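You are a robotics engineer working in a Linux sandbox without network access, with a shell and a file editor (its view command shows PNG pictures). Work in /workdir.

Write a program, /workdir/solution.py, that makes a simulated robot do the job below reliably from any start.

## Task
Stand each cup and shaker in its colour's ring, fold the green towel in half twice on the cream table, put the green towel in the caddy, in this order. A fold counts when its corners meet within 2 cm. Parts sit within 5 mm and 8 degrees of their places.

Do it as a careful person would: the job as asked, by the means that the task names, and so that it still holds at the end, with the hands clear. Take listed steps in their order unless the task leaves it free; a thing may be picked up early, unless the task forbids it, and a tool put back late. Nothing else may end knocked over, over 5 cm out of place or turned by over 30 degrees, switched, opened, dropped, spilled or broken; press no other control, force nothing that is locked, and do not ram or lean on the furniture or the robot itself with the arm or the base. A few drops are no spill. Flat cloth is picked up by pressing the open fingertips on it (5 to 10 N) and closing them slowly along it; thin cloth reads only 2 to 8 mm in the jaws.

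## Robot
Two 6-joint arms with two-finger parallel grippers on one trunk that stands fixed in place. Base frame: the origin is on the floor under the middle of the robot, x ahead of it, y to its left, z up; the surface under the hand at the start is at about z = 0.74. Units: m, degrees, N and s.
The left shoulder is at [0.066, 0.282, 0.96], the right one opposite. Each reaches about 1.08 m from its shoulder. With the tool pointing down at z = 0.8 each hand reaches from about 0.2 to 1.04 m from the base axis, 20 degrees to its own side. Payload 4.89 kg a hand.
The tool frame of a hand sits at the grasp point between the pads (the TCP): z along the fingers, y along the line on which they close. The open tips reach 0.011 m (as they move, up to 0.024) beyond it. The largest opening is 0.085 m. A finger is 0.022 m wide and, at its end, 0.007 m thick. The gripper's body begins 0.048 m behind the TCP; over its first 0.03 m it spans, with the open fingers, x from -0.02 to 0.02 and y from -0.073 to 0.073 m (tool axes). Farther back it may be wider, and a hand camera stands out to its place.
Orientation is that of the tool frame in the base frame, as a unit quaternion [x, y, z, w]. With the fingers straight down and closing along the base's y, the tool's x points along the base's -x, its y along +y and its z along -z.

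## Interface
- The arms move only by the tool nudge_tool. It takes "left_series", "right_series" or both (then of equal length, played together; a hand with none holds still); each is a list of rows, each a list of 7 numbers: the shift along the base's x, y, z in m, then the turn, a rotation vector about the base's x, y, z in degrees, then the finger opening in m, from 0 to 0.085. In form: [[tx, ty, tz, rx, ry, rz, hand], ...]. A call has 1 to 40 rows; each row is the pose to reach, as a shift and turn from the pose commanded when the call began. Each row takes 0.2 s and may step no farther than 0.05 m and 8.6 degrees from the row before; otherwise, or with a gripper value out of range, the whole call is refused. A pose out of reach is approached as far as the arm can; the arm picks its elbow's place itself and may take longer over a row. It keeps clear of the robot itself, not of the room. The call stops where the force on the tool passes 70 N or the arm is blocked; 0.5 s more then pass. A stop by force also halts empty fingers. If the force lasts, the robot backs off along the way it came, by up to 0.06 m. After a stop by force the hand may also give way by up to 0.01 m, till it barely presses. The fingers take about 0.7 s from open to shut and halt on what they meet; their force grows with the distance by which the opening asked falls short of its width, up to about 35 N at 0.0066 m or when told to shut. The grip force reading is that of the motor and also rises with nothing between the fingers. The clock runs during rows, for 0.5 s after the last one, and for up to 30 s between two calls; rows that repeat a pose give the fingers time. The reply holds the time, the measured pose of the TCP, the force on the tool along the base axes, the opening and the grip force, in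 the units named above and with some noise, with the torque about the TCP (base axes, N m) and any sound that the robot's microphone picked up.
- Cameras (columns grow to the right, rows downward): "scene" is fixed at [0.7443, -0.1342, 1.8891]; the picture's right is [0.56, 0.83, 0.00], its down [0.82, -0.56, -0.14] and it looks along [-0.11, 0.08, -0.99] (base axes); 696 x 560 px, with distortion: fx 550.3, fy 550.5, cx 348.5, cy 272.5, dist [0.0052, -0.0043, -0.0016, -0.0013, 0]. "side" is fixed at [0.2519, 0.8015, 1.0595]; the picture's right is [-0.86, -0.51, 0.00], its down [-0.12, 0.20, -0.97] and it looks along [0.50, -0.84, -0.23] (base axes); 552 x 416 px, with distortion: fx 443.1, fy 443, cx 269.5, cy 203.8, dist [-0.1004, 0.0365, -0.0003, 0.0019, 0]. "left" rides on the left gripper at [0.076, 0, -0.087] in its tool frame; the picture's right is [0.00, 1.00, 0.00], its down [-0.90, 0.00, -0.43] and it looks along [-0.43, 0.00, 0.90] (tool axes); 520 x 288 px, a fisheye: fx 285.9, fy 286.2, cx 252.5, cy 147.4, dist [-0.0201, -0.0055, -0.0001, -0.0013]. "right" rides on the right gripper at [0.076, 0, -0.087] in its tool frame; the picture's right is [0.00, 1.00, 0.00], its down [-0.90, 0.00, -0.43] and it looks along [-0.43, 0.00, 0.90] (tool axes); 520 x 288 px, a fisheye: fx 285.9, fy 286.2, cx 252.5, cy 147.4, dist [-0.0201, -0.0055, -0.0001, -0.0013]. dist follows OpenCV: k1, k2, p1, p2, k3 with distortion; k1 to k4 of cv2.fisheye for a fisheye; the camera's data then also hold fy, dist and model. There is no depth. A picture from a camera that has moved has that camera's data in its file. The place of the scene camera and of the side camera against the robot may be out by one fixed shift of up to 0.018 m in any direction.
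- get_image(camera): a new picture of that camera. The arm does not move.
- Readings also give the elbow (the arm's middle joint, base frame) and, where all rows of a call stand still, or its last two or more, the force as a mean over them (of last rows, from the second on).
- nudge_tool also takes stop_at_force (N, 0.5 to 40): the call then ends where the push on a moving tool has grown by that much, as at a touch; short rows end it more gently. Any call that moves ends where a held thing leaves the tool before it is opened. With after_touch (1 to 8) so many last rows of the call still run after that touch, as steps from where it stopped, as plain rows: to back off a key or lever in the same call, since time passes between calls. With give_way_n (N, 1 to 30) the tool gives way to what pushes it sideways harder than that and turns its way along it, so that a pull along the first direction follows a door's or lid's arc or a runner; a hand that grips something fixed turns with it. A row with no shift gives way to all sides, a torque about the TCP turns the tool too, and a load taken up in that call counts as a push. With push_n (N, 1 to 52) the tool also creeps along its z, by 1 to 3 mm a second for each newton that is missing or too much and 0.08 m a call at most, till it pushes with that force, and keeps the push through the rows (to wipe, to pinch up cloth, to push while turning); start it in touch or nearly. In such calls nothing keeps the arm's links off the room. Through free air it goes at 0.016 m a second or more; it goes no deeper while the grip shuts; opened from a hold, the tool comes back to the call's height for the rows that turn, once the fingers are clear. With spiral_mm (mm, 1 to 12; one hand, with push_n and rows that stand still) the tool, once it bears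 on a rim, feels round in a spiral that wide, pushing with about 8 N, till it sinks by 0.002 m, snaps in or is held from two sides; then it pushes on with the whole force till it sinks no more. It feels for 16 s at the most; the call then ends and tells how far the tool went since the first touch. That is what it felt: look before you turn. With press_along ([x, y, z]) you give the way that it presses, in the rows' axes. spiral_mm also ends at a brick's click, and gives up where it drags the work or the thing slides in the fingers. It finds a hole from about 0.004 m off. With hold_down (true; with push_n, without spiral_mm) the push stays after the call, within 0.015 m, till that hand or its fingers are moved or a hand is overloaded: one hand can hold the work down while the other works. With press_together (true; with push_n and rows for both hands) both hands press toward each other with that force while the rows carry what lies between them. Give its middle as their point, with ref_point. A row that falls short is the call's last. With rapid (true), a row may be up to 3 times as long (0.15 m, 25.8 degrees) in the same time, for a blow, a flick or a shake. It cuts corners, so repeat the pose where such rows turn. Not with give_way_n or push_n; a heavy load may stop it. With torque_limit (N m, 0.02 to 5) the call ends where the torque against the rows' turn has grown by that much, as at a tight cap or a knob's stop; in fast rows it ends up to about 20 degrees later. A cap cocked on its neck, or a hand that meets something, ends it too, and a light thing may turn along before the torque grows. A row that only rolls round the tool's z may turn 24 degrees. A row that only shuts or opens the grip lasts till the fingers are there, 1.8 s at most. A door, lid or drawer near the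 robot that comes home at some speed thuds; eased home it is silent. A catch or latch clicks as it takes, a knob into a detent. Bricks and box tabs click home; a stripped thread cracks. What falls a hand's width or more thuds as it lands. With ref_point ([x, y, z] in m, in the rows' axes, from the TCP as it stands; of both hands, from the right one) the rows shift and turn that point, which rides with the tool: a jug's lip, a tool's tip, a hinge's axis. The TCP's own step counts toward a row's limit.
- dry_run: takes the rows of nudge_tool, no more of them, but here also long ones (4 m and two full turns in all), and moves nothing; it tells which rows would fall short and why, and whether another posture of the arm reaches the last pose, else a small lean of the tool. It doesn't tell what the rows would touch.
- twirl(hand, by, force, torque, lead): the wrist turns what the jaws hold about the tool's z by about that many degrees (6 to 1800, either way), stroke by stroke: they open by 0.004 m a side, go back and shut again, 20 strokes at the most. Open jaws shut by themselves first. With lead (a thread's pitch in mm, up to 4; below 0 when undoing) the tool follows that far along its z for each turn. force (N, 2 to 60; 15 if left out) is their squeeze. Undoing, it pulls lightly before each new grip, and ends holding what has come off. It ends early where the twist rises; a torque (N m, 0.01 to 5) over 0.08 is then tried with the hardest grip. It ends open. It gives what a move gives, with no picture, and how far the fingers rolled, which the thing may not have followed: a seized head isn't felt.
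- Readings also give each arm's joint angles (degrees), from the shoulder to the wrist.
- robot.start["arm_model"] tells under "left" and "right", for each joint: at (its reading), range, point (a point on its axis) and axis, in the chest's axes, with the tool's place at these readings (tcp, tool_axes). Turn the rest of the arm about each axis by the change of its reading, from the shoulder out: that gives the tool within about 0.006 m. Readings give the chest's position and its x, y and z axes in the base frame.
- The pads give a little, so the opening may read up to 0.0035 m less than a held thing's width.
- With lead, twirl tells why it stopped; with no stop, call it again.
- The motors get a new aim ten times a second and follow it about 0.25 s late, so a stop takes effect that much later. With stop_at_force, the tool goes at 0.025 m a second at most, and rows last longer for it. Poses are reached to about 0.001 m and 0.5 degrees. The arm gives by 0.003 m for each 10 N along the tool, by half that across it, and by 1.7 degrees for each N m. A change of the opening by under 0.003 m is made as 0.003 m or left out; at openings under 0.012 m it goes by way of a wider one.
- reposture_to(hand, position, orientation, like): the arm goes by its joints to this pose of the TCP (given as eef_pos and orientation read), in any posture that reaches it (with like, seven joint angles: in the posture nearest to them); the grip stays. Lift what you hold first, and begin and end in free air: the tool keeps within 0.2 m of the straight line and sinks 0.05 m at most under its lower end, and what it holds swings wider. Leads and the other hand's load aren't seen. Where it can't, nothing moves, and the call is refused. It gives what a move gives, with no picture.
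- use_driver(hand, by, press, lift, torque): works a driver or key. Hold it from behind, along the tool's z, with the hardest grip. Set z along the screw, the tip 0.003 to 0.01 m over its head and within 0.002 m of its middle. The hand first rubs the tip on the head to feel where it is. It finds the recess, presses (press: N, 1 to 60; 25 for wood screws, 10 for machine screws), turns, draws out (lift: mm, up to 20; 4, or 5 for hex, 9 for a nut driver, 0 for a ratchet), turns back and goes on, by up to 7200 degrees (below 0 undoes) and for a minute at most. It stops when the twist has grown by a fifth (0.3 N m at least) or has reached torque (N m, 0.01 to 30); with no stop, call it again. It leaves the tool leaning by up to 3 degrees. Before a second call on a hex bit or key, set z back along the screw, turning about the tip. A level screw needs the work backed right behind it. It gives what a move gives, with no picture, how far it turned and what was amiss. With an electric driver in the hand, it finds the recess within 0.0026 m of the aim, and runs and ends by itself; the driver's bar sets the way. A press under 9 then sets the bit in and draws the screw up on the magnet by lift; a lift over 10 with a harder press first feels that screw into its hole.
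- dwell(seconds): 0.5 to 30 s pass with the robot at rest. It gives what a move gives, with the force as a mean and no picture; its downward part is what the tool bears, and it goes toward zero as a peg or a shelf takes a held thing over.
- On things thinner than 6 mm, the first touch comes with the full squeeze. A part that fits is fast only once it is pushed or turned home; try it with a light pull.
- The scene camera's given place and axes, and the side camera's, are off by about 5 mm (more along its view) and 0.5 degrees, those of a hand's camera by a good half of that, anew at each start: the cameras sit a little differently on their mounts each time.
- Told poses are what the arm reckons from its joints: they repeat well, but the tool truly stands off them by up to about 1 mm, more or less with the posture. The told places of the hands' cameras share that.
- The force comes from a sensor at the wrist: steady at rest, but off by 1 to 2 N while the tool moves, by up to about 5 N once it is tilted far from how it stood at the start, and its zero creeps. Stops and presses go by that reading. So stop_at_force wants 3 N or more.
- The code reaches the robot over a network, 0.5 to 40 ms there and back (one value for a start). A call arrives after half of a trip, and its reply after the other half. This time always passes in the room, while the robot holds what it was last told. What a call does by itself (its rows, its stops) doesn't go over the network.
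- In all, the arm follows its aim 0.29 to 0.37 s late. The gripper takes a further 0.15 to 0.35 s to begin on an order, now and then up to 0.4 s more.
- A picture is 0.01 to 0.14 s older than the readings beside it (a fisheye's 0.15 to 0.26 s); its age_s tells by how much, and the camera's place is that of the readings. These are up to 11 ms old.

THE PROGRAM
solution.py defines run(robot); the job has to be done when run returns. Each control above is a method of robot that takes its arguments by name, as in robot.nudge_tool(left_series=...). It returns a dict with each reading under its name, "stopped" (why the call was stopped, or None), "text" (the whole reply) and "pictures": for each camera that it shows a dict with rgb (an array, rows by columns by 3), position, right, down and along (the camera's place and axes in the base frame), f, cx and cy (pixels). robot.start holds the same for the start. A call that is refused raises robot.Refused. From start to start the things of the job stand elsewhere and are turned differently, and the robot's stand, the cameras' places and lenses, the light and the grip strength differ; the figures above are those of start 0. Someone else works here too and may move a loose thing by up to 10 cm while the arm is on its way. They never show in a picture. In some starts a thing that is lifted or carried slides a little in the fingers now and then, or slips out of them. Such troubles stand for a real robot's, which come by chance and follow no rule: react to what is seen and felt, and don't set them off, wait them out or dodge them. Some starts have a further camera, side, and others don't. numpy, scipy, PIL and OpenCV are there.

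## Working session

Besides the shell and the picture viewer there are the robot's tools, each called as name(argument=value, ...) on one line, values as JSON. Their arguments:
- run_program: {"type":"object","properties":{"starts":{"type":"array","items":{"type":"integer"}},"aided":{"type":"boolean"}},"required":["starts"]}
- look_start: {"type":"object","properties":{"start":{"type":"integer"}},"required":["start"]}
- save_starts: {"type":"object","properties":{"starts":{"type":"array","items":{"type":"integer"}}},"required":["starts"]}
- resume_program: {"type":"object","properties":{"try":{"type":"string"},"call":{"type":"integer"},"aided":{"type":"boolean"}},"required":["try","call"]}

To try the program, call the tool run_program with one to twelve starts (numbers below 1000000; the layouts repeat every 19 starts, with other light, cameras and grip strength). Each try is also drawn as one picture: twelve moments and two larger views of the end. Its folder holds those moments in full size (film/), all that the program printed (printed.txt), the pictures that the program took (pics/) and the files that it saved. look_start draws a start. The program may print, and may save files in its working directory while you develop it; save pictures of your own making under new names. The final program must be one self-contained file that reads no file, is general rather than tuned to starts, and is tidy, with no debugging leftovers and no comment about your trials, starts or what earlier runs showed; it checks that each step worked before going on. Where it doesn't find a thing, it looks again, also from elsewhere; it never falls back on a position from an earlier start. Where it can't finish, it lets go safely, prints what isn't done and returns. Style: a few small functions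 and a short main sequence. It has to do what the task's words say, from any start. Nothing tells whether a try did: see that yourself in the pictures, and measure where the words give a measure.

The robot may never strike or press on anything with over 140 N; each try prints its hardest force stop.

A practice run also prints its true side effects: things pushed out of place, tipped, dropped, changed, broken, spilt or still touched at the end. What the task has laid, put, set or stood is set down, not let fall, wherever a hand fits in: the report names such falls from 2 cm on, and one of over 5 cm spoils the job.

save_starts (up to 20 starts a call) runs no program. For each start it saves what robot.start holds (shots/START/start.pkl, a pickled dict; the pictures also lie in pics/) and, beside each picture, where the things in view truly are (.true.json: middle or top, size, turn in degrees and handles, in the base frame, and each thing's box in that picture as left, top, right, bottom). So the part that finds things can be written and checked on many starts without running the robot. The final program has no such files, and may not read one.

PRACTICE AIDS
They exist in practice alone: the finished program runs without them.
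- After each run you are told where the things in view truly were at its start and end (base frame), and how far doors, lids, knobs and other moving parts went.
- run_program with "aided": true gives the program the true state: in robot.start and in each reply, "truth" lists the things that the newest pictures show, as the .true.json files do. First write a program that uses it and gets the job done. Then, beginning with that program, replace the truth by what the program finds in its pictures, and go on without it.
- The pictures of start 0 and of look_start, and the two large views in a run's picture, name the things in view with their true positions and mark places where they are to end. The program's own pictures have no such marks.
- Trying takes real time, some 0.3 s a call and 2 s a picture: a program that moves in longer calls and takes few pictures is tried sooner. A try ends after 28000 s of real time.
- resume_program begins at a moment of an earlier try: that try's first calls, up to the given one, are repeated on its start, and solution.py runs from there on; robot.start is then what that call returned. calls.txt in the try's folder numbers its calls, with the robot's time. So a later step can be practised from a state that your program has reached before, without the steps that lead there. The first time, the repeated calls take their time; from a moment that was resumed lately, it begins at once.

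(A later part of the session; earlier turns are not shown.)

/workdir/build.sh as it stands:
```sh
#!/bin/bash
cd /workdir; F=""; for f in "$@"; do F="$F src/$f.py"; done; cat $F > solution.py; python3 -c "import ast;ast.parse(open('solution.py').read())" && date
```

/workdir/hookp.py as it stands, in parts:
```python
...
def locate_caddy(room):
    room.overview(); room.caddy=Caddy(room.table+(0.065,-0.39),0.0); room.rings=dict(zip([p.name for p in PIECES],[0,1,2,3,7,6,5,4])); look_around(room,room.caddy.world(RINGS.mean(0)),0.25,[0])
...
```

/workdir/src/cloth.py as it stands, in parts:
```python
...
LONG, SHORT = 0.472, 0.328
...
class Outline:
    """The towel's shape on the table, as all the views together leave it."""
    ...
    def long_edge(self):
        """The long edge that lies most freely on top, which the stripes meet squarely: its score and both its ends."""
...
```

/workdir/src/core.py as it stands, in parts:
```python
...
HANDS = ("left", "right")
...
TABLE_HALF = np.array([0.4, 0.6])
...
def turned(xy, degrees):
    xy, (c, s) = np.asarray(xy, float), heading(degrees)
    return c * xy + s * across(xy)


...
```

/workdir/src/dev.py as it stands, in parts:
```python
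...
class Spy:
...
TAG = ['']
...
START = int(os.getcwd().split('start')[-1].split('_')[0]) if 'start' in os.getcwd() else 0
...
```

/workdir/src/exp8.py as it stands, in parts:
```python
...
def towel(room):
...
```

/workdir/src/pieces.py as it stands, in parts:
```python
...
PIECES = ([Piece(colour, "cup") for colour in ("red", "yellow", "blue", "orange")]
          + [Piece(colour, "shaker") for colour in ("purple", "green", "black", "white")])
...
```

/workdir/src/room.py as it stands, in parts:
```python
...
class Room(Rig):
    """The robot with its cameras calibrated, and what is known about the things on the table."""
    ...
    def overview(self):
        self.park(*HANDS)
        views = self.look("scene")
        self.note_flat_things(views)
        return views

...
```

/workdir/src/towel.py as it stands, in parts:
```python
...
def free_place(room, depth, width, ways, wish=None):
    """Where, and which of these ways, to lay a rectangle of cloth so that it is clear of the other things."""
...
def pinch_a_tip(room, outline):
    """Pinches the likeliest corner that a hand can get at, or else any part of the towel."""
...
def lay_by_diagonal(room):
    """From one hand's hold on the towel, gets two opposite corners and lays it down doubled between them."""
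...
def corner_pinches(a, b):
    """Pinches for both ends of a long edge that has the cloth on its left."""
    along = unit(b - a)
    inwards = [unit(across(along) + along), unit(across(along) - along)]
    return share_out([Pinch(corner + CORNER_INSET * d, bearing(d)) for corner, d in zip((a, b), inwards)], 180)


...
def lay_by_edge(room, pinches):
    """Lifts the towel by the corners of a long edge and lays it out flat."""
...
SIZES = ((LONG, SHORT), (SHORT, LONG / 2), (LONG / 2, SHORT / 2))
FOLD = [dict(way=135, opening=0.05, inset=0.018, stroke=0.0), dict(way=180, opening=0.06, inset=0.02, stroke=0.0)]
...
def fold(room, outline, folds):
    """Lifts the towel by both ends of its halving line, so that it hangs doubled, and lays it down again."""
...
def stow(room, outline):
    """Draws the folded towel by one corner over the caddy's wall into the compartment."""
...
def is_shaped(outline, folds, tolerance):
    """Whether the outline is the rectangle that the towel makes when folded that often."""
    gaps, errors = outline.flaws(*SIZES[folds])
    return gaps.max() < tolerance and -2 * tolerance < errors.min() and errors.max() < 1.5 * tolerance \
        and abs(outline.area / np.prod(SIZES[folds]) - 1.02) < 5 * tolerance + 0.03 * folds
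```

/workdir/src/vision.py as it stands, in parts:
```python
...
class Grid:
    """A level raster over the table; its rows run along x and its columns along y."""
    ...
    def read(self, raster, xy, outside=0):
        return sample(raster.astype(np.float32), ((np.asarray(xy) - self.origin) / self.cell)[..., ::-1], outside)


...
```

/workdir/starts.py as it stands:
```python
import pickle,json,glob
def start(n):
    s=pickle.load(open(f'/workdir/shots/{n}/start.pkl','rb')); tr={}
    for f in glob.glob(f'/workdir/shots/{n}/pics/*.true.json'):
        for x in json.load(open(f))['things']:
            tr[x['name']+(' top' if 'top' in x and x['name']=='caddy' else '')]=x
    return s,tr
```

```bash
cd /workdir && cat src/cloth.py src/towel.py
```

```text
# ---------------------------------------------------------------- seeing the towel

LONG, SHORT = 0.472, 0.328
DIAGONAL = np.hypot(LONG, SHORT)


def filled(green):
    return cv2.morphologyEx(green.astype(np.uint8), cv2.MORPH_CLOSE, disc(6))


class Outline:
    """The towel's shape on the table, as all the views together leave it."""

    def __init__(self, views, table):
        self.grid = grid = Grid(table, TABLE_HALF + 0.02, 0.002)
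        clear, like = (np.array([grid.view(v.picture, image(v), TABLE_Z + 0.002) for v in views])
                       for image in (lambda v: v.clear, lambda v: v.likeness("towel")))
        hidden = clear < 0.99
        nearest = np.argmin([norm(grid.xy - v.picture["position"][:2]) for v in views] + 9 * hidden, axis=0)
        self.green = np.take_along_axis(like * ~hidden, nearest[None], axis=0)[0]
        patches = filled(self.green > 0.5)
        for green, unknown in zip(like, hidden):
            patches &= cv2.dilate(filled((green > 0.3) | unknown), disc(2))
        contours = cv2.findContours(patches, cv2.RETR_EXTERNAL, cv2.CHAIN_APPROX_NONE)[0]
        if not contours or max(map(cv2.contourArea, contours)) * grid.cell ** 2 < 0.002:
            raise Mishap("the towel is not in view")
        contour = max(contours, key=cv2.contourArea)
        self.mask = cv2.drawContours(np.zeros_like(patches), [contour], -1, 1, -1)
        self.rim = grid.xy[contour[:, 0, 1], contour[:, 0, 0]]
        self.points = grid.xy[self.mask > 0]
        self.area = len(self.points) * grid.cell ** 2
        self.centre = self.points.mean(axis=0)

    def inward(self, tip):
        return unit(self.points[norm(self.points - tip) < 0.045].mean(axis=0) - tip)

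    def grip_at(self, tip):
        """Where, and with which yaw, to pinch that tip of the outline."""
        return tip + 0.024 * self.inward(tip), bearing(self.inward(tip))

    def squareness(self, tip):
        """Up to 1, how much that tip looks like a corner of the towel that lies flat and free."""
        around = Grid((0, 0), 0.04, 0.002).xy.reshape(-1, 2)
        around = around[norm(around) < 0.04]
        inside = unit(around) @ self.inward(tip) > np.sqrt(0.5)
        spots = tip + around - 0.003 * self.inward(tip)
        return np.where(inside, self.grid.read(self.green, spots), -self.grid.read(self.mask, spots)).sum() / inside.sum()

    def tips(self):
        """The points that stick out, those most like a free corner first."""
        tips = np.unique(self.rim[np.argmax(heading(np.arange(0, 360, 10)) @ self.rim.T, axis=1)], axis=0)
        return sorted(tips, key=lambda tip: -self.squareness(tip) - 2 * norm(tip - self.centre))

    def long_edge(self):
        """The long edge that lies most freely on top, which the stripes meet squarely: its score and both its ends."""
        gx, gy = np.gradient(cv2.GaussianBlur(self.green, (0, 0), 1.0)) * cv2.erode(self.mask, disc(3))
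        field = np.dstack([gx * gx - gy * gy, 2 * gx * gy, gx * gx + gy * gy])
        tips = np.array(self.tips())
        a, b = (tips[i] for i in np.nonzero(abs(norm(tips[:, None] - tips) - LONG + 0.03) < 0.06))
        if not len(a):
            return 0.0, None, None
        lines = a[:, None] + np.linspace(0.05, 0.95, 216)[:, None] * (b - a)[:, None]

        def crossing(offsets):
            band = lines[:, :, None] + offsets[:, None] * across(unit(b - a))[:, None, None]
            sums = self.grid.read(field, band).reshape(len(a), 9, -1, 3).mean(axis=2)
            return dot(sums[..., :2], heading(2 * bearing(b - a))[:, None]) / (sums[..., 2] + 0.002)

        scores = (crossing(np.linspace(0.004, 0.03, 8)) - np.maximum(crossing(np.linspace(-0.03, -0.012, 6)), 0)).mean(axis=1)
        scores += 0.15 * np.array([self.squareness(p) + self.squareness(q) for p, q in zip(a, b)]) - abs(norm(b - a) - LONG)
        best = np.argmax(scores)
        return scores[best], a[best], b[best]

    def corners(self):
        """Where its four straight sides meet, counterclockwise and starting with a longer side."""
        box = cv2.boxPoints(cv2.minAreaRect(self.rim.astype(np.float32))).astype(float)
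        box = np.roll(box, int(norm(box[1] - box[0]) < norm(box[2] - box[1])), axis=0)
        normals, levels = [], []
        for a, b in zip(box, np.roll(box, -1, axis=0)):
            along, inside = (self.rim - a) @ unit(b - a), (self.rim - a) @ across(unit(b - a))
            side = self.rim[(inside < 0.05) & (abs(along - norm(b - a) / 2) < 0.38 * norm(b - a))]
            line = cv2.fitLine(1000 * (side if len(side) > 9 else np.array([a, b])), cv2.DIST_L1, 0, 0.01, 0.01).ravel()
            normals.append(across(line[:2]))
            levels.append(normals[-1] @ line[2:] / 1000)
        return np.array([np.linalg.lstsq([normals[i - 1], normals[i]], [levels[i - 1], levels[i]])[0] for i in range(4)], float)

    def flaws(self, long, short):
        """How much is missing at each corner, and by how much each side differs from that of such a rectangle."""
        corners = self.corners()
        return cKDTree(self.points).query(corners)[0], norm(np.roll(corners, -1, axis=0) - corners) - (long, short, long, short)

    def stripe_near(self, xy, inward):
        """The middle of the stripe that runs inward from near that point."""
        offsets = np.arange(-0.02, 0.0201, 0.001)
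        band = xy + offsets[:, None, None] * across(inward) + np.linspace(-0.008, 0.016, 13)[:, None] * inward
        pale = ndimage.gaussian_filter1d(1 - self.grid.read(self.green, band).mean(axis=1), 3)
        return xy + offsets[np.argmax(pale)] * across(inward)

    def halving_points(self, inset, striped):
        """The two points, that far inside its long sides, between which it folds in half."""
        corners = self.corners()
        ends = (corners[[0, 2]] + corners[[1, 3]]) / 2
        inward = unit(ends[1] - ends[0])
        ends += np.outer((inset, -inset), inward)
        if not striped:
            return ends
        offsets = self.rim - ends.mean(axis=0)
        middle_rim = (offsets @ across(inward))[abs(offsets @ inward) < 0.07]
        middle = ends.mean(axis=0) + across(inward) * np.mean([np.median(middle_rim[side * middle_rim > 0]) for side in (1, -1)])
        beside = middle - self.stripe_near(middle, inward)
        return np.array([self.stripe_near(ends[0], inward), self.stripe_near(ends[1], -inward)]) + beside


# ---------------------------------------------------------------- holding the towel

PRESS = 7.0


@dataclass(frozen=True)
class Pinch:
    """Where the fingers meet on the cloth; they close across the yaw."""
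    xy: np.ndarray
    yaw: float
    opening: float = 0.05

    def pose(self, height):
        return pose(self.xy, TABLE_Z + tip_reach(self.opening) + height, self.yaw, self.opening)

    def suited(self, hand, turn=0.0):
        """The same pinch with the wrist turned so that it has room for that turn to come."""
        return replace(self, yaw=self.yaw + 180 * np.round((facing(hand, self.xy) - turn / 2 - self.yaw) / 180))

    def possible(self, room, hand):
        floor = 0.012 if room.in_caddy(self.xy) else 0.006
        return risk(hand, self.pose(floor)[None], room.table, room.clouds())[0] < 3


def holding(room):
    return [h for h in HANDS if room.at[h][6] == 0 and room.width(h) > 0.0005]


def press(room, pinches):
    """Lowers the open fingertips until each hand presses on the cloth with about PRESS."""
    room.move({h: [p.pose(0.045)] for h, p in pinches.items()}, hold=2)
    free = {h: room.force(h)[2] for h in pinches}
    room.move({h: [p.pose(0.001)] for h, p in pinches.items()}, step=0.005, stop_at_force=5)
    for _ in range(12):
        excess = {h: room.force(h)[2] - free[h] - PRESS for h in pinches}
        if max(map(abs, excess.values())) < 1.8:
            return
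        room.move({h: [raised(room.at[h], 0.0003 * e)] for h, e in excess.items()})


def pinch(room, pinches):
    """Presses the open fingertips on the towel and closes them slowly along it, for each of {hand: Pinch}."""
    if not all(p.possible(room, h) for h, p in pinches.items()):
        raise Mishap("the towel lies where it cannot be pinched")
    room.park(*(h for h in HANDS if h not in pinches and h not in holding(room) and len(holding(room)) == 0))
    if room.move({h: [opened(over(room.at[h]), p.opening), p.pose(0.14)] for h, p in pinches.items()}):
        raise Mishap("the arms were stopped on their way")
    for _ in range(3):
        press(room, pinches)
        widths = {h: np.linspace(p.opening, 0, 6) for h, p in pinches.items()}
        rises = {h: tip_reach((w[1:] + w[:-1]) / 2) - tip_reach(w[0]) for h, w in widths.items()}
        room.move({h: [opened(raised(room.at[h], z), w) for z, w in zip(rises[h], widths[h][1:])] for h in pinches})
        room.move({h: [raised(room.at[h], 0.015)] for h in pinches}, step=0.02)
        pinches = {h: replace(p, opening=min(p.opening + 0.015, FULL_OPEN)) for h, p in pinches.items() if h not in holding(room)}
        if not pinches:
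            return
    raise Mishap("the towel was not caught")


def carry(room, *stages, **options):
    """Moves through the stages, each {hand: pose}, and checks that the towel stays in the fingers."""
    held = holding(room)
    for stage in stages:
        for _ in range(2):
            stop = room.move({h: [eased(h, q, room.table)] for h, q in stage.items()}, **options)
            if holding(room) != held:
                raise Mishap("the towel slipped")
            if "left the tool" not in (stop or ""):
                break


def release(room, hands, z=0.775):
    """Sets down what these hands hold of the towel and draws them back along the fingers."""
    room.move({h: [raised(room.at[h], min(z - room.at[h][2], 0))] for h in hands}, step=0.02, stop_at_force=8)
    room.grip(hands, 0.02)
    room.move({h: [shifted(room.at[h], rotation(room.at[h]).apply([0, 0, -0.05])), raised(room.at[h], 0.12)] for h in hands})


def between(room):
    return room.at["left"][:2] - room.at["right"][:2]


def abreast(way):
    """The bearing from the right hand to the left when they stand in a line across that way."""
    return (way + 90) % 180


def share_out(grips, way):
    """Gives two pinches to the hands, with the wrists ready to turn them abreast of that way."""
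    right, left = sorted(grips, key=lambda grip: grip.xy @ heading(abreast(way)))
    turn = wrap(abreast(way) - bearing(left.xy - right.xy))
    return {"left": left.suited("left", turn), "right": right.suited("right", turn)}


def pair(room, centre, z, way=180.0, span=None, lean=0.0):
    """Both hands about that centre, abreast of that way, turned with their line and leaning that way."""
    turn = wrap(abreast(way) - bearing(between(room)))
    half = heading(abreast(way)) * (span or norm(between(room))) / 2
    return {h: pose(centre + SIDE[h] * half, z, room.at[h][5] + turn, 0, lean * heading(way)) for h in HANDS}


def stretch(room, most, z, slack):
    """Draws the hands apart until the towel is taut, and eases it by slack; tells how far apart they came."""
    centre = work_spot(room) - (0.03, 0)
    carry(room, pair(room, centre, z, span=norm(between(room)) - 0.015))
    carry(room, pair(room, centre, z, span=most), step=0.003, stop_at_force=4)
    span = norm(between(room))
    carry(room, pair(room, centre, z, span=span - slack))
    return span


def shake(room, way, stroke):
    held = {h: room.at[h] for h in holding(room)}
    room.move({h: [shifted(q, by * heading(way)) for by in (stroke, 0) * 3] for h, q in held.items()},
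              step=0.13, hold=3, rapid=True)
    if holding(room) != list(held):
        raise Mishap("the towel slipped")


def lay(room, depth, centre, way, lean=0.0, stroke=0.0):
    """Hangs the towel between the hands, shakes it, trails it that way onto the table about that centre and lets go."""
    def stage(back, z, lean=0.0):
        return pair(room, centre + (depth / 2 - back) * heading(way), z, way, lean=lean)

    top = TABLE_Z + depth + 0.07
    carry(room, {h: raised(room.at[h], max(top - 0.06 - room.at[h][2], 0)) for h in HANDS}, stage(depth + 0.06, top))
    if stroke:
        shake(room, way, stroke)
    carry(room, stage(depth - 0.02, top - 0.08), stage(0.07, 0.82, lean), stage(0, 0.775, lean), step=0.035)
    release(room, HANDS)


# ---------------------------------------------------------------- spreading the towel

def work_spot(room):
    return np.array([max(room.table[0] - 0.15, 0.48), room.table[1] + 0.045])


def free_place(room, depth, width, ways, wish=None):
    """Where, and which of these ways, to lay a rectangle of cloth so that it is clear of the other things."""
    wish = work_spot(room) if wish is None else wish
    centres = Grid(wish, 0.12, 0.01).xy.reshape(-1, 2)
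    points = Grid((0, 0), 0.5, 0.1).xy.reshape(-1, 2) * (depth, width)
    clearance = room.clearance()
    merit = [np.minimum(room.grid.read(clearance, centres[:, None] + turned(points, way), -0.1).min(axis=1), 0.035)
             - 0.1 * norm(centres - wish) - 0.0005 * abs(way - ways[0]) for way in ways]
    way, centre = np.unravel_index(np.argmax(merit), np.shape(merit))
    return centres[centre], ways[way]


def look_at_towel(room, xy, hands=HANDS):
    xy = np.clip(xy, (0.33, room.table[1] - 0.2), room.table + (0.2, 0.35))
    room.move({h: [over(room.at[h]), eased(h, pose(xy + (0, SIDE[h] * 0.17), 1.06, -90 * SIDE[h]), room.table)] for h in hands})
    views = room.look(*hands)
    room.note_flat_things(views)
    return Outline(views, room.table)


def find_towel(room):
    return look_at_towel(room, Outline(room.overview(), room.table).centre)


def pinch_a_tip(room, outline):
    """Pinches the likeliest corner that a hand can get at, or else any part of the towel."""
    inner = outline.points[np.argsort(norm(outline.points - outline.centre))[::200]]
    for xy, yaw in [outline.grip_at(tip) for tip in outline.tips()] + [(xy, 0.0) for xy in inner]:
        for hand in sorted(HANDS, key=lambda h: norm(shoulder(h)[:2] - xy)):
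            grip = Pinch(xy, yaw, 0.062).suited(hand)
            if grip.possible(room, hand):
                return pinch(room, {hand: grip})
    raise Failed("the towel is out of reach")


def take_tail(room, hand):
    """Hangs the towel from this hand, trails it over the table and pinches its far tip with the other."""
    side, other = SIDE[hand], OTHER[hand]
    x, y = max(room.table[0] - 0.22, 0.39), room.table[1] + 0.045 + 0.03 * side

    def stage(along, z):
        return {hand: pose((x, y + side * along), z, -90 * side, 0)}

    room.go(other, over(room.at[other]), eased(other, pose((x, y - side * 0.4), 1.0, 90 * side), room.table))
    q = room.at[hand]
    carry(room, {hand: pose(q, 1.12, q[5], 0)}, stage(0.0, 1.25), stage(-0.16, 1.35))
    carry(room, stage(-0.08, 1.27), stage(0.2, 0.98), stage(0.36, 0.86), step=0.04)
    outline = look_at_towel(room, (x, y), [other])
    xy, yaw = outline.grip_at(outline.rim[np.argmax(norm(outline.rim - room.at[hand][:2]))])
    pinch(room, {other: Pinch(xy, yaw, 0.062).suited(other)})


def lay_by_diagonal(room):
    """From one hand's hold on the towel, gets two opposite corners and lays it down doubled between them."""
    hand = holding(room)[0]
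    for last in (False, False, False, True):
        take_tail(room, hand)
        if stretch(room, DIAGONAL, 0.87, 0.015) > DIAGONAL - 0.065 or last:
            break
        release(room, [hand], 0.8)
        hand = OTHER[hand]
    centre = free_place(room, 0.27, 0.42, [180])[0]
    lay(room, 0.27, centre, 180, stroke=0.12)
    return centre


def corner_pinches(a, b):
    """Pinches for both ends of a long edge that has the cloth on its left."""
    along = unit(b - a)
    inwards = [unit(across(along) + along), unit(across(along) - along)]
    return share_out([Pinch(corner + CORNER_INSET * d, bearing(d)) for corner, d in zip((a, b), inwards)], 180)


CORNER_INSET = 0.015


def lay_by_edge(room, pinches):
    """Lifts the towel by the corners of a long edge and lays it out flat."""
    pinch(room, pinches)
    carry(room, {h: raised(room.at[h], 0.2) for h in HANDS})
    stretch(room, LONG - 0.01, 1.05, 0.004)
    centre, way = free_place(room, SHORT, LONG, [180, 190, 170, 200, 160, 210, 150])
    lay(room, SHORT - 0.015, centre, way, stroke=0.12)
    return centre


def spread(room, outline, by_edge):
    """One step toward a flat towel; returns where it lies then."""
    score, a, b = outline.long_edge()
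    if by_edge and score > 0.6:
        pinches = corner_pinches(a, b)
        if all(p.possible(room, h) for h, p in pinches.items()):
            return lay_by_edge(room, pinches)
    pinch_a_tip(room, outline)
    return lay_by_diagonal(room)


# ---------------------------------------------------------------- folding the towel and putting it away

SIZES = ((LONG, SHORT), (SHORT, LONG / 2), (LONG / 2, SHORT / 2))
FOLD = [dict(way=135, opening=0.05, inset=0.018, stroke=0.0), dict(way=180, opening=0.06, inset=0.02, stroke=0.0)]
STOW = dict(opening=0.06, inset=0.02, hang=False, z=0.81)


def fold(room, outline, folds):
    """Lifts the towel by both ends of its halving line, so that it hangs doubled, and lays it down again."""
    how = FOLD[folds]
    a, b = outline.halving_points(how["inset"], striped=folds == 0)
    pinch(room, share_out([Pinch(a, bearing(b - a), how["opening"]), Pinch(b, bearing(a - b), how["opening"])], how["way"]))
    depth, width = SIZES[folds][0] / 2, SIZES[folds][1]
    wish = np.maximum(work_spot(room) - folds * np.array([0.07, 0.04]), (0.45 if how["way"] == 180 else 0.41, -1))
    centre = free_place(room, depth, width, [how["way"]], wish)[0]
    lay(room, depth - 0.01, centre, how["way"], 45, how["stroke"])
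    return centre


def stow(room, outline):
    """Draws the folded towel by one corner over the caddy's wall into the compartment."""
    corners, half = outline.corners(), np.array(SIZES[2][::-1]) * (0.5, -0.5)
    way = room.caddy.yaw + bearing(half)
    lead = 2 * int((corners[2] - corners[0]) @ heading(way) > 0)
    inward = unit(unit(corners[lead + 1] - corners[lead]) + unit(corners[lead - 1] - corners[lead]))
    turn = wrap(way - bearing(corners[lead] - corners[lead - 2]))
    grip = Pinch(corners[lead] + STOW["inset"] * inward, bearing(inward), STOW["opening"]).suited("right", turn)
    pinch(room, {"right": grip})
    end = room.caddy.world(COMPARTMENT + half) + (0.006 - STOW["inset"]) * heading(way)

    def stage(back, z):
        return {"right": pose(end - back * heading(way), z, grip.yaw + turn, 0)}

    if STOW["hang"]:
        carry(room, {"right": raised(room.at["right"], 0.28)}, stage(0.32, 1.08))
        carry(room, stage(0.25, 1.02), stage(0.06, 0.83), stage(0, 0.785), step=0.03)
    else:
        carry(room, stage(0.37, STOW["z"]), stage(0.12, STOW["z"]), stage(0, 0.785), step=0.02)
    release(room, ["right"], 0.785)


def is_shaped(outline, folds, tolerance):
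    """Whether the outline is the rectangle that the towel makes when folded that often."""
    gaps, errors = outline.flaws(*SIZES[folds])
    return gaps.max() < tolerance and -2 * tolerance < errors.min() and errors.max() < 1.5 * tolerance \
        and abs(outline.area / np.prod(SIZES[folds]) - 1.02) < 5 * tolerance + 0.03 * folds
```

```bash
cd /workdir && cat src/dev.py src/exp8.py t_fake.py hookp.py; nproc; free -g
```

```text
# ---- development only
import time, pickle, builtins
_LOG = open('log.txt', 'a')
_T0 = time.time()
def log(*a):
    _LOG.write(' '.join(str(np.round(x, 4).tolist()) if isinstance(x, (np.ndarray, float)) else str(x) for x in a) + '\n'); _LOG.flush()
class Spy:
    def __init__(s, robot):
        s.r = robot; s.start = robot.start; s.Refused = robot.Refused; s.n = 0; s.truth = {}; s.last = robot.start
        s.note(robot.start)
    def note(s, o):
        for x in o.get('truth', []) or []:
            s.truth[x['name'] + (' top' if 'top' in x and x['name'] == 'caddy' else '')] = x
    def __getattr__(s, name):
        f = getattr(s.r, name)
        def call(**kw):
            t = time.time(); s.n += 1
            o = f(**kw); s.note(o)
            if name == 'get_image':
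                p = dict(o['pictures'][kw['camera']]); p['rgb'] = cv2.imencode('.png', p['rgb'][:, :, ::-1])[1]
                with open('shots.pkl', 'ab') as fh:
                    pickle.dump(dict(n=s.n, cam=kw['camera'], pic=p, truth=o.get('truth'), read={k: v for k, v in s.last.items() if k not in ('pictures', 'text', 'truth')}, tag=TAG[0]), fh)
                tw = [x for x in o.get('truth') or [] if 'own_corners' in x]
                log('#%d' % s.n, 'pic', kw['camera'], TAG[0], *([tw[0]['own_corners'], tw[0]['lies_open']] if tw and ('towel' in TAG[0] or TAG[0].startswith('T')) else []))
            elif 't' in o:
                s.last = o
                hs = [h for h in HANDS if h + '_series' in kw] or HANDS
                log('#%d' % s.n, name[:5], 't=%.1f real=%.0f' % (o['t'], time.time() - _T0), {k: v for k, v in kw.items() if 'series' not in k} or '', (o['stopped'] or '')[:90],
                    *['| %s %s F%s w%.4f' % (h[0], o[h + '_eef_pos'], o[h + '_force'], o[h + '_width']) for h in hs], *[l for l in o['text'].split('\n') if 'sound' in l or 'heard' in l])
            return o
        return call
TAG = ['']
def tag(t):
    TAG[0] = t; log('==', t)

import os, functools, traceback
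START = int(os.getcwd().split('start')[-1].split('_')[0]) if 'start' in os.getcwd() else 0
def _short(x):
    if isinstance(x, (np.ndarray, float)): return str(np.round(x, 3).tolist())
    if isinstance(x, dict): return '{' + ', '.join(f'{k}: {_short(v)}' for k, v in x.items()) + '}'
    if isinstance(x, (list, tuple)): return '(' + ', '.join(map(_short, x)) + ')'
    if type(x).__name__ == 'Piece': return f'{x.name} {_short(x.centre)} {_short(x.axis)}'
    return str(x) if isinstance(x, (str, int, bool, type(None))) else ''
def trace(*names):
    for name in names:
        def wrap_(f, name=name):
            def g(*a, **k):
                old = TAG[0]; TAG[0] = old + '/' + name; log('==', TAG[0], *map(_short, a), _short(k) if k else '')
                try:
                    r = f(*a, **k)
                    if r is not None and _short(r): log('=>', name, _short(r))
                    return r
                except Exception as e:
                    log('!!', name, type(e).__name__, e); raise
                finally: TAG[0] = old
            return g
        globals()[name] = wrap_(globals()[name])
trace('pinch', 'find_towel', 'pinch_a_tip', 'take_tail', 'stretch', 'lay_by_edge', 'lay_by_diagonal', 'fold', 'stow', 'is_shaped',
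      'locate_caddy', 'locate_pieces', 'move_piece', 'take', 'look_closely', 'bring', 'insert', 'set_down', 'look_in_hand', 'put_aside', 'check_rings')
NAMES = {'red cup': 'red picnic cup', 'yellow cup': 'yellow picnic cup', 'blue cup': 'blue picnic cup', 'orange cup': 'orange picnic cup',
         'white shaker': 'salt shaker', 'black shaker': 'pepper shaker', 'green shaker': 'herb shaker', 'purple shaker': 'spice shaker'}
def tc(room): return np.array(room.robot.truth['green towel']['own_corners'])[:, :2]
_find = find_piece
def find_piece(p, *a):
    r = _find(p, *a); log('FIND', _short(r)); return r
V = START % 12
FOLD[0].update(way=(135, 315)[V % 2], opening=(0.04, 0.06)[V // 2 % 2], stroke=(0, 0.07)[V // 4 % 2])
FOLD[1].update(way=(180, 0)[V % 2], opening=(0.05, 0.065, 0.08)[V % 3], inset=(0.02, 0.035)[V // 6], stroke=(0, 0.05)[V // 4 % 2])
STOW.update(hang=V % 6 in (4, 5), z=(0.81, 0.84)[V // 6], inset=(0.02, 0.03)[V // 2 % 2])
def towel(room):
    folds, spot, edges, k, t0 = 0, None, 0, 0, room.reply['t']
    while room.reply['t'] < t0 + 400:
        try:
            TAG[0] = 'T'
            if holding(room): spot = lay_by_diagonal(room)
            o = find_towel(room) if spot is None else look_at_towel(room, spot); c = tc(room)
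            log('STATE', folds, 'area %.2f' % (o.area / np.prod(SIZES[folds])), *[np.round(x * 1e3) for x in o.flaws(*SIZES[folds])],
                'true', np.round(1e3 * (norm(c - np.roll(c, -1, 0)) - (LONG, SHORT, LONG, SHORT), np.array([c[0] - c[1], c[3] - c[2]]).ravel(), (c - c.mean(0)).ravel())[folds]))
            if not is_shaped(o, folds, (0.013 + 0.002 * k, 0.03, 0.04)[folds]):
                k += o.area > 0.9 * LONG * SHORT; edges = (edges + 1) * (o.area > 0.45 * LONG * SHORT); folds = 0
                spot = spread(room, o, edges % 4 != 3 or o.area > 0.8 * LONG * SHORT)
            elif folds < 2: spot = fold(room, o, folds); folds += 1
            else:
                stow(room, o); tag('T end'); look_around(room, room.caddy.world(COMPARTMENT), 0.28, [0]); c = tc(room); log('STOW', np.round(1e3 * (c - c.mean(0)).ravel())); return
        except Mishap as e:
            log('MISHAP', e); spot = None; folds = 0
            if len(holding(room)) == 2: room.grip(['right'], 0.03)
            for h in HANDS:
                if h not in holding(room): room.go(h, opened(over(room.at[h]), 0.06))
def run(robot):
    room = Room(Spy(robot)); log(FOLD, STOW)
    for step in (stand_pieces, towel):
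        try: TAG[0] = 'P'; step(room); log('DONE', step.__name__, room.reply['t'])
        except Exception as e:
            log('FAILED', traceback.format_exc()); print('failed', repr(e)[:80])
            room.move({h: [opened(over(room.at[h]), 0.085)] for h in HANDS})
    room.park(*HANDS)
# kinematic stand-in for the robot: catches exceptions and impossible poses before a real try
import sys,os,numpy as np
from scipy.spatial.transform import Rotation as Rot
from starts import start
class Fake:
    class Refused(Exception): pass
    def __init__(s,n):
        s.start,tr=start(n); s.start['truth']=list(tr.values()); s.r={k:v for k,v in s.start.items() if k!='pictures'}; s.r['stopped']=None; s.r['text']=''; s.poses=[]
    def nudge_tool(s,**k):
        r=dict(s.r)
        for h in ('left','right'):
            rows=k.get(h+'_series')
            if rows:
                rows=np.array(rows); assert len(rows)<=40 and np.isfinite(rows).all(); R=Rot.from_rotvec(np.vstack([[0,0,0],rows[:,3:6]]),degrees=True)
                assert np.degrees((R[1:]*R[:-1].inv()).magnitude()).max()<=8.6, 'turn'
                assert np.linalg.norm(np.diff(np.vstack([[0,0,0],rows[:,:3]]),axis=0),axis=1).max()<=(0.15 if k.get('rapid') else 0.05)
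                r[h+'_eef_pos']=np.array(r[h+'_eef_pos'])+rows[-1,:3]; r[h+'_orientation']=(R[-1]*Rot.from_quat(r[h+'_orientation'])).as_quat(); r[h+'_width']=max(rows[-1,6],0.002); n=len(rows)
                s.poses.append((h,r[h+'_eef_pos'],r[h+'_orientation']))
        r['t']+=0.5+0.2*n; s.r=r; return r
    def dwell(s,seconds): return s.r
    def get_image(s,camera): return dict(pictures={camera:s.start['pictures'][camera]},truth=s.start['truth'])
if __name__=='__main__':
    n=int(sys.argv[1]); f=Fake(n); os.makedirs(f'/tmp/fake_start{n}',exist_ok=True); os.chdir(f'/tmp/fake_start{n}'); os.system('rm -f log.txt shots.pkl')
    g={'__name__':'sol'}; exec(compile(open('/workdir/solution.py').read(),'/workdir/solution.py','exec'),g)
    if len(sys.argv)>2: exec(sys.argv[2],g)
    g['run'](f)
import time
_play=Rig.play; BAD=[]
def play(s,hands,rows,options):
    for i,h in enumerate(hands):
        c,rad,reach,roll=arm_shape(h,rows[:,i]); x,y,z=np.moveaxis(c-at_height(s.table,TABLE_Z),-1,0); wall=(np.minimum(0.4-x,y+0.6)-rad).min()
        if wall<0.005 or reach.min()<0.002 or reach.max()>0.66 or roll.max()>168: BAD.append('%s %s wall %.3f reach %.3f %.3f roll %.0f %s'%(TAG[0][-30:],h,wall,reach.min(),reach.max(),roll.max(),np.round(rows[-1,i],2)))
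    return _play(s,hands,rows,options)
Rig.play=play
Room.look=lambda s,*c:[View(s.robot.start['pictures']['scene'],s.white['scene'])]
Caddy.fitted=lambda s,v:(s,1.0)
def locate_caddy(room):
    room.overview(); room.caddy=Caddy(room.table+(0.065,-0.39),0.0); room.rings=dict(zip([p.name for p in PIECES],[0,1,2,3,7,6,5,4])); look_around(room,room.caddy.world(RINGS.mean(0)),0.25,[0])
def run(robot):
    global locate_pieces,look_closely,look_in_hand,holds,move_piece,check_rings
    room=Room(Spy(robot)); tr=room.robot.truth; seq=[]
    def locate_pieces(room,hint):
        if hint is None and room.missing():
            look_around(room,room.table+(0.08,0.39))
            for p in room.missing():
                if NAMES[p.name] not in tr: room.placed.add(p.name); continue
                x=tr[NAMES[p.name]]; c=np.array(x['centre']); d=c[:2]-tr['cup board']['centre'][:2]; a=max(x['yaw']+90*np.arange(4),key=lambda a:heading(a)@(d*(0.5,1)))
                room.note(replace(p,centre=c,axis=at_height(heading(a)*np.sin(np.radians(x['tilt'])),np.cos(np.radians(x['tilt'])))))
    look_closely=lambda r,h,p:p; look_in_hand=lambda r,h,l:(l,r.look(h)[0]); holds=lambda *a:True
    def check_rings(room): look_around(room,room.caddy.world(RINGS.mean(0)),0.2)
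    mp=move_piece
    def move_piece(room,hand,piece,goal,a,b):
        seq.append('%s%s>%s(%.0f,%.0f)'%(hand[0].upper(),piece.colour[:3],'R' if room.in_caddy(goal.centre[:2]) else 's' if goal.tilt<5 else 'LIE',norm(a[3:5]),norm(b[3:5]))); mp(room,hand,piece,goal,a,b)
    t=time.time()
    try: stand_pieces(room)
    except Failed as e: print('FAILED',e)
    print(START,*seq,'t=%.0f real %.0f'%(room.reply['t'],time.time()-t)); [print('   ',b) for b in BAD[:4]]
2
               total        used        free      shared  buff/cache   available
Mem:               3           0           3           0           0           3
Swap:              0           0           0
```

```bash
cd /workdir && ./build.sh core vision pieces caddy move plan room handle cloth towel dev exp8 && time (seq 0 18 | xargs -P2 -I{} sh -c 'python3 t_fake.py {} "$(cat hookp.py)" 2>&1 | tail -6')
```

```text
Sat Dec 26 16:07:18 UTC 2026
0 Ryel>R(22,22) Rora>R(38,37) Lred>s(0,0) Rred>R(0,0) Lblu>s(8,7) Rblu>R(15,15) Rgre>R(22,23) Rpur>R(37,37) Rbla>R(45,45) Rwhi>s(45,45) Rwhi>R(0,0) t=274 real 15
1 Ryel>R(30,30) Rora>R(38,37) Lblu>s(0,0) Rblu>R(15,15) Lred>s(0,0) Rred>R(0,0) Rgre>R(22,23) Rwhi>R(22,23) Rpur>R(45,45) Lbla>s(0,0) Rbla>R(0,0) t=280 real 16
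2 Ryel>R(7,7) Rora>R(30,30) Rred>R(23,23) Lblu>s(0,0) Rblu>R(15,15) Rwhi>R(0,0) Rgre>R(15,15) Rpur>R(30,30) Rbla>R(22,23) t=231 real 14
3 Rora>R(30,30) Ryel>R(14,30) Rred>R(42,52) Lblu>s(0,0) Rblu>R(15,15) Rwhi>R(0,0) Rbla>R(30,30) Rgre>s(45,45) Rgre>R(15,15) Rpur>s(45,45) Rpur>R(30,30) t=275 real 14
4 Ryel>R(7,7) Rora>R(30,30) Rred>R(30,30) Lblu>s(0,0) Rblu>R(15,15) Rgre>R(15,15) Rpur>R(30,30) Rwhi>s(45,45) Rwhi>R(0,0) Rbla>s(45,45) Rbla>R(0,0) t=261 real 14
  File "<string>", line 29, in run
  File "/workdir/solution.py", line 1156, in stand_pieces
    locate_pieces(room, hint)
    ~~~~~~~~~~~~~^^^^^^^^^^^^
  File "<string>", line 21, in locate_pieces
KeyError: 'cup board'
5 Rora>R(37,38) Ryel>R(37,37) Lblu>s(14,0) Rblu>R(15,15) Lred>s(14,0) Rred>R(0,0) Lwhi>R(38,37) Rgre>s(45,45) Rgre>R(22,23) Rbla>s(45,45) Rbla>R(0,0) Rpur>s(45,45) Rpur>R(38,37) t=311 real 17
7 Ryel>R(30,30) Lred>R(30,30) Lora>s(9,7) Rora>R(37,38) Lblu>s(11,7) Rblu>R(22,23) Rgre>R(22,23) Lwhi>R(22,22) Rpur>R(37,37) Rbla>s(45,45) Rbla>R(7,7) t=279 real 16
8 Ryel>R(30,30) Lblu>s(0,0) Rblu>R(15,15) Lred>s(0,0) Rred>R(0,0) Lora>s(11,7) Rora>R(30,30) Rwhi>R(15,15) Rgre>R(22,23) Lbla>s(0,0) Rbla>R(0,0) Rpur>s(45,45) Rpur>R(38,37) t=310 real 18
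9 Ryel>R(23,22) Lred>R(37,37) Lora>s(0,0) Rora>R(37,37) Lblu>s(13,7) Rblu>R(15,15) Rgre>R(22,23) Rwhi>R(15,15) Rpur>R(37,37) Lbla>R(38,37) t=261 real 16
10 Ryel>R(30,30) Rora>R(38,37) Lred>R(37,37) Lblu>s(0,0) Rblu>R(15,15) Rgre>R(22,23) Lbla>R(37,37) Rpur>s(45,45) Rpur>R(37,37) Lwhi>LIE(8,7) Rwhi>s(45,45) Rwhi>R(0,0) t=304 real 14
11 Ryel>R(37,37) Lred>s(0,0) Rred>R(0,0) Lblu>s(0,0) Rblu>R(22,23) Lora>s(0,0) Rora>R(38,38) Rgre>R(37,38) Lpur>s(0,0) Rpur>R(38,37) Lbla>s(0,0) Rbla>R(8,7) Rwhi>s(45,45) Rwhi>R(0,0) t=328 real 19
12 Ryel>R(22,22) Rora>R(37,37) Lblu>s(0,0) Rblu>R(15,15) Lred>s(7,7) Rred>R(0,0) Rwhi>R(15,15) Rpur>R(38,37) Rgre>s(45,45) Rgre>R(15,15) Lbla>LIE(15,15) Rbla>s(45,45) Rbla>R(0,0) t=314 real 16
13 Rora>R(30,30) Ryel>R(24,37) Rred>R(37,37) Lblu>s(15,15) Rblu>R(15,15) Rwhi>R(8,7) Rgre>R(15,15) Rpur>R(30,30) Rbla>s(45,45) Rbla>R(0,0) t=246 real 13
14 Ryel>R(30,30) Rora>R(45,45) Lblu>s(0,0) Rblu>R(15,15) Lred>s(14,0) Rred>R(0,0) Rgre>R(22,23) Rpur>R(37,37) Rbla>R(45,45) Lwhi>s(0,0) Rwhi>R(0,0) t=275 real 16
15 Ryel>R(0,0) Rred>R(15,15) Rora>R(22,22) Lblu>s(0,0) Rblu>R(8,8) Rwhi>R(0,0) Rgre>R(15,15) Rpur>s(45,45) Rpur>R(22,23) Lbla>LIE(7,7) Rbla>s(45,45) Rbla>R(0,0) t=292 real 14
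16 Lora>s(0,0) Rora>R(38,38) Lblu>s(0,0) Rblu>R(22,23) Lred>s(0,0) Rred>R(0,0) Lyel>s(0,0) Ryel>R(8,8) Rwhi>R(15,15) Rgre>R(37,38) Rpur>R(45,45) Lbla>s(0,0) Rbla>R(8,7) t=312 real 21
17 Ryel>R(15,15) Rora>R(30,30) Rred>R(30,30) Lblu>s(1,15) Rblu>R(15,15) Rwhi>R(7,7) Rgre>R(15,15) Rpur>s(45,45) Rpur>R(30,30) Rbla>s(45,45) Rbla>R(0,0) t=263 real 14
18 Ryel>R(15,15) Rora>R(45,45) Lred>s(0,0) Rred>R(0,0) Lblu>s(0,0) Rblu>R(15,15) Rgre>R(15,15) Rpur>R(30,30) Lbla>s(0,0) Rbla>R(0,0) Lwhi>LIE(0,0) Rwhi>s(45,45) Rwhi>R(0,0) t=311 real 16
real	2m31.055s
user	4m45.312s
sys	0m3.272s
```

```bash
cd /workdir && cat > hookt.py <<'E'
exec(open('/workdir/hookp.py').read().split('def run(robot)')[0])
class O(Outline):
    def __init__(s, centre, size, yaw, table):
        s.grid=grid=Grid(table, TABLE_HALF+0.02, 0.002); xy=turned(grid.xy-centre,-yaw)
        s.mask=(abs(xy)<np.array(size)/2).all(-1).astype(np.uint8); s.green=(s.mask*(abs((xy[...,0]+0.02)%0.08-0.02)>0.004)).astype(np.float32)
        c=max(cv2.findContours(s.mask,cv2.RETR_EXTERNAL,cv2.CHAIN_APPROX_NONE)[0],key=cv2.contourArea); s.rim=grid.xy[c[:,0,1],c[:,0,0]]; s.points=grid.xy[s.mask>0]; s.area=len(s.points)*4e-6; s.centre=s.points.mean(0)
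def run(robot):
    global look_at_towel
    room=Room(Spy(robot)); locate_caddy(room); room.placed={p.name for p in PIECES}; TAG[0]='T'
    _lat=look_at_towel
    def look_at_towel(room,xy,hands=HANDS):
        try: _lat(room,xy,hands)
        except Mishap: pass
        return O(np.array(xy),(0.1,0.3),0,room.table)
    o=Outline(room.overview(),room.table); print(START,'T',room.table.round(3),'board',room.board.sum()*25e-6,(room.grid.xy[room.board].mean(0)-room.table).round(3),'towel',round(room.towel.sum()*25e-6,3),round(o.area,3))
    try:
        pinch_a_tip(room,o); c=lay_by_diagonal(room); look_at_towel(room,c); o=O(c,(LONG,SHORT),90,room.table); s,a,b=o.long_edge()
        fp=free_place(room, SHORT, LONG, [180, 190, 170, 200, 160, 210, 150])
        c=lay_by_edge(room,corner_pinches(a,b)); look_at_towel(room,c); o=O(c,(LONG,SHORT),90+fp[1],room.table); print('   flat',(c-room.table).round(2),fp[1],is_shaped(o,0,0.013),round(s,2),end=' ')
        c=fold(room,o,0); look_at_towel(room,c); o=O(c,SIZES[1],FOLD[0]['way']+90,room.table); print('f1',(c-room.table).round(2),is_shaped(o,1,0.03),end=' ')
        c=fold(room,o,1); look_at_towel(room,c); o=O(c,SIZES[2],FOLD[1]['way']+90,room.table); print('f2',(c-room.table).round(2),is_shaped(o,2,0.04),end=' ')
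        stow(room,o); print('t',room.reply['t'])
    except (Mishap,Failed) as e: print('MISHAP',e,TAG[0])
    [print('   ',b) for b in BAD[:4]]
E
time (seq 0 18 | xargs -P2 -I{} sh -c 'python3 t_fake.py {} "$(cat hookt.py)" 2>&1 | tail -6')
```

```text
0 T [ 0.634 -0.028] board 0.027600000000000003 [0.088 0.37 ] towel 0.036 0.036
   flat [-0.12  0.04] 180 True 0.91 f1 [-0.15  0.04] True f2 [-0.18  0.01] True t 216.3999999999996
1 T [ 0.658 -0.052] board 0.0222 [0.099 0.362] towel 0.036 0.036
   flat [-0.14  0.03] 180 True 0.91 f1 [-0.15  0.04] True f2 [-0.22  0.01] True t 224.29999999999959
2 T [ 0.574 -0.124] board 0.01875 [0.107 0.379] towel 0.037 0.037
   flat [-0.03  0.05] 180 True 0.89 f1 [-0.09  0.04] True f2 [-0.12  0.01] True t 226.8999999999996
    T/fold right wall 0.326 reach 0.645 0.664 roll 128 [ 3.70e-01 -2.20e-01  9.00e-01 -5.00e+01  8.66e+00 -9.00e+01  2.00e-02]
3 T [ 0.646 -0.12 ] board 0.034075 [0.067 0.377] towel 0.033 0.033
   flat [-0.1   0.03] 180 True 0.91 f1 [-0.15  0.04] True f2 [-0.22  0.01] True t 224.29999999999959
4 T [ 0.622 -0.12 ] board 0.029900000000000003 [0.071 0.362] towel 0.036 0.036
   flat [-0.07  0.03] 180 True 0.91 f1 [-0.14  0.04] True f2 [-0.17  0.01] True t 231.8999999999996
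    T/fold right wall 0.308 reach 0.647 0.678 roll 126 [ 3.700e-01 -2.100e-01  9.000e-01 -5.466e+01  2.590e+00 -9.000e+01
  2.000e-02]
    T right wall 0.258 reach 0.498 0.674 roll 119 [  0.42  -0.26   1.01 -18.85   0.89  27.93   0.06]
5 T [ 0.63 -0.04] board 0.0362 [0.054 0.366] towel 0.037 0.037
   flat [-0.12  0.04] 180 True 0.91 f1 [-0.15  0.04] True f2 [-0.22  0.01] True t 221.59999999999968
    T/fold left wall 0.173 reach -0.004 0.014 roll 77 [ 6.600e-01  3.000e-02  9.000e-01  2.749e+01 -2.932e+01  4.500e+01
  2.000e-02]
6 T [ 0.638 -0.196] board 0.0149 [0.093 0.379] towel 0.039 0.039
   flat [-0.08  0.03] 180 True 0.89 f1 [-0.15  0.05] True f2 [-0.18  0.01] True t 233.0999999999996
    T/fold right wall 0.374 reach 0.642 0.677 roll 124 [ 3.800e-01 -2.700e-01  9.000e-01 -5.500e+01  1.732e+01 -9.000e+01
  2.000e-02]
    T right wall 0.302 reach 0.517 0.678 roll 115 [  0.43  -0.33   1.   -20.17   6.35  24.     0.06]
7 T [0.578 0.016] board 0.03545 [0.078 0.377] towel 0.039 0.039
   flat [-0.05  0.04] 180 True 0.89 f1 [-0.1   0.04] True f2 [-0.17  0.01] True t 220.39999999999964
8 T [ 0.634 -0.044] board 0.03125 [0.062 0.381] towel 0.036 0.036
   flat [-0.12  0.04] 180 True 0.91 f1 [-0.15  0.04] True f2 [-0.18  0.01] True t 216.59999999999962
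9 T [ 0.582 -0.008] board 0.02925 [0.097 0.373] towel 0.038 0.038
   flat [-0.07  0.03] 180 True 0.89 f1 [-0.1   0.04] True f2 [-0.17  0.01] True t 215.19999999999965
10 T [ 0.59  -0.004] board 0.029475 [0.088 0.365] towel 0.037 0.037
   flat [-0.07  0.04] 180 True 0.89 f1 [-0.11  0.04] True f2 [-0.14  0.01] True t 216.39999999999964
11 T [0.674 0.008] board 0.031675 [0.082 0.369] towel 0.037 0.037
   flat [-0.14  0.04] 180 True 0.91 f1 [-0.15  0.04] True f2 [-0.22  0.01] True t 211.19999999999976
12 T [ 0.69  -0.092] board 0.031025 [0.072 0.369] towel 0.039 0.039
   flat [-0.15  0.03] 180 True 0.91 f1 [-0.15  0.04] True f2 [-0.22  0.01] True t 218.89999999999966
13 T [ 0.738 -0.192] board 0.03145 [0.092 0.335] towel 0.04 0.04
   flat [-0.15  0.02] 180 True 0.91 f1 [-0.15  0.04] True f2 [-0.22  0.01] True t 224.99999999999957
14 T [ 0.706 -0.056] board 0.02955 [0.093 0.377] towel 0.042 0.042
   flat [-0.15  0.03] 180 True 0.91 f1 [-0.15  0.04] True f2 [-0.22  0.01] True t 219.69999999999965
15 T [ 0.59 -0.18] board 0.026875 [0.088 0.367] towel 0.039 0.04
   flat [-0.03  0.03] 180 True 0.89 f1 [-0.11  0.04] True f2 [-0.14  0.01] True t 223.6999999999996
16 T [ 0.694 -0.004] board 0.027700000000000002 [0.085 0.373] towel 0.034 0.034
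   flat [-0.15  0.04] 180 True 0.91 f1 [-0.15  0.04] True f2 [-0.22  0.01] True t 220.39999999999966
17 T [ 0.586 -0.092] board 0.029825 [0.071 0.384] towel 0.04 0.04
   flat [-0.05  0.03] 180 True 0.89 f1 [-0.11  0.04] True f2 [-0.18  0.01] True t 227.89999999999964
18 T [ 0.618 -0.096] board 0.023875 [0.115 0.365] towel 0.034 0.035
   flat [-0.08  0.03] 180 True 0.91 f1 [-0.14  0.04] True f2 [-0.17  0.01] True t 229.49999999999963
real	0m19.917s
user	0m35.400s
sys	0m2.684s
```

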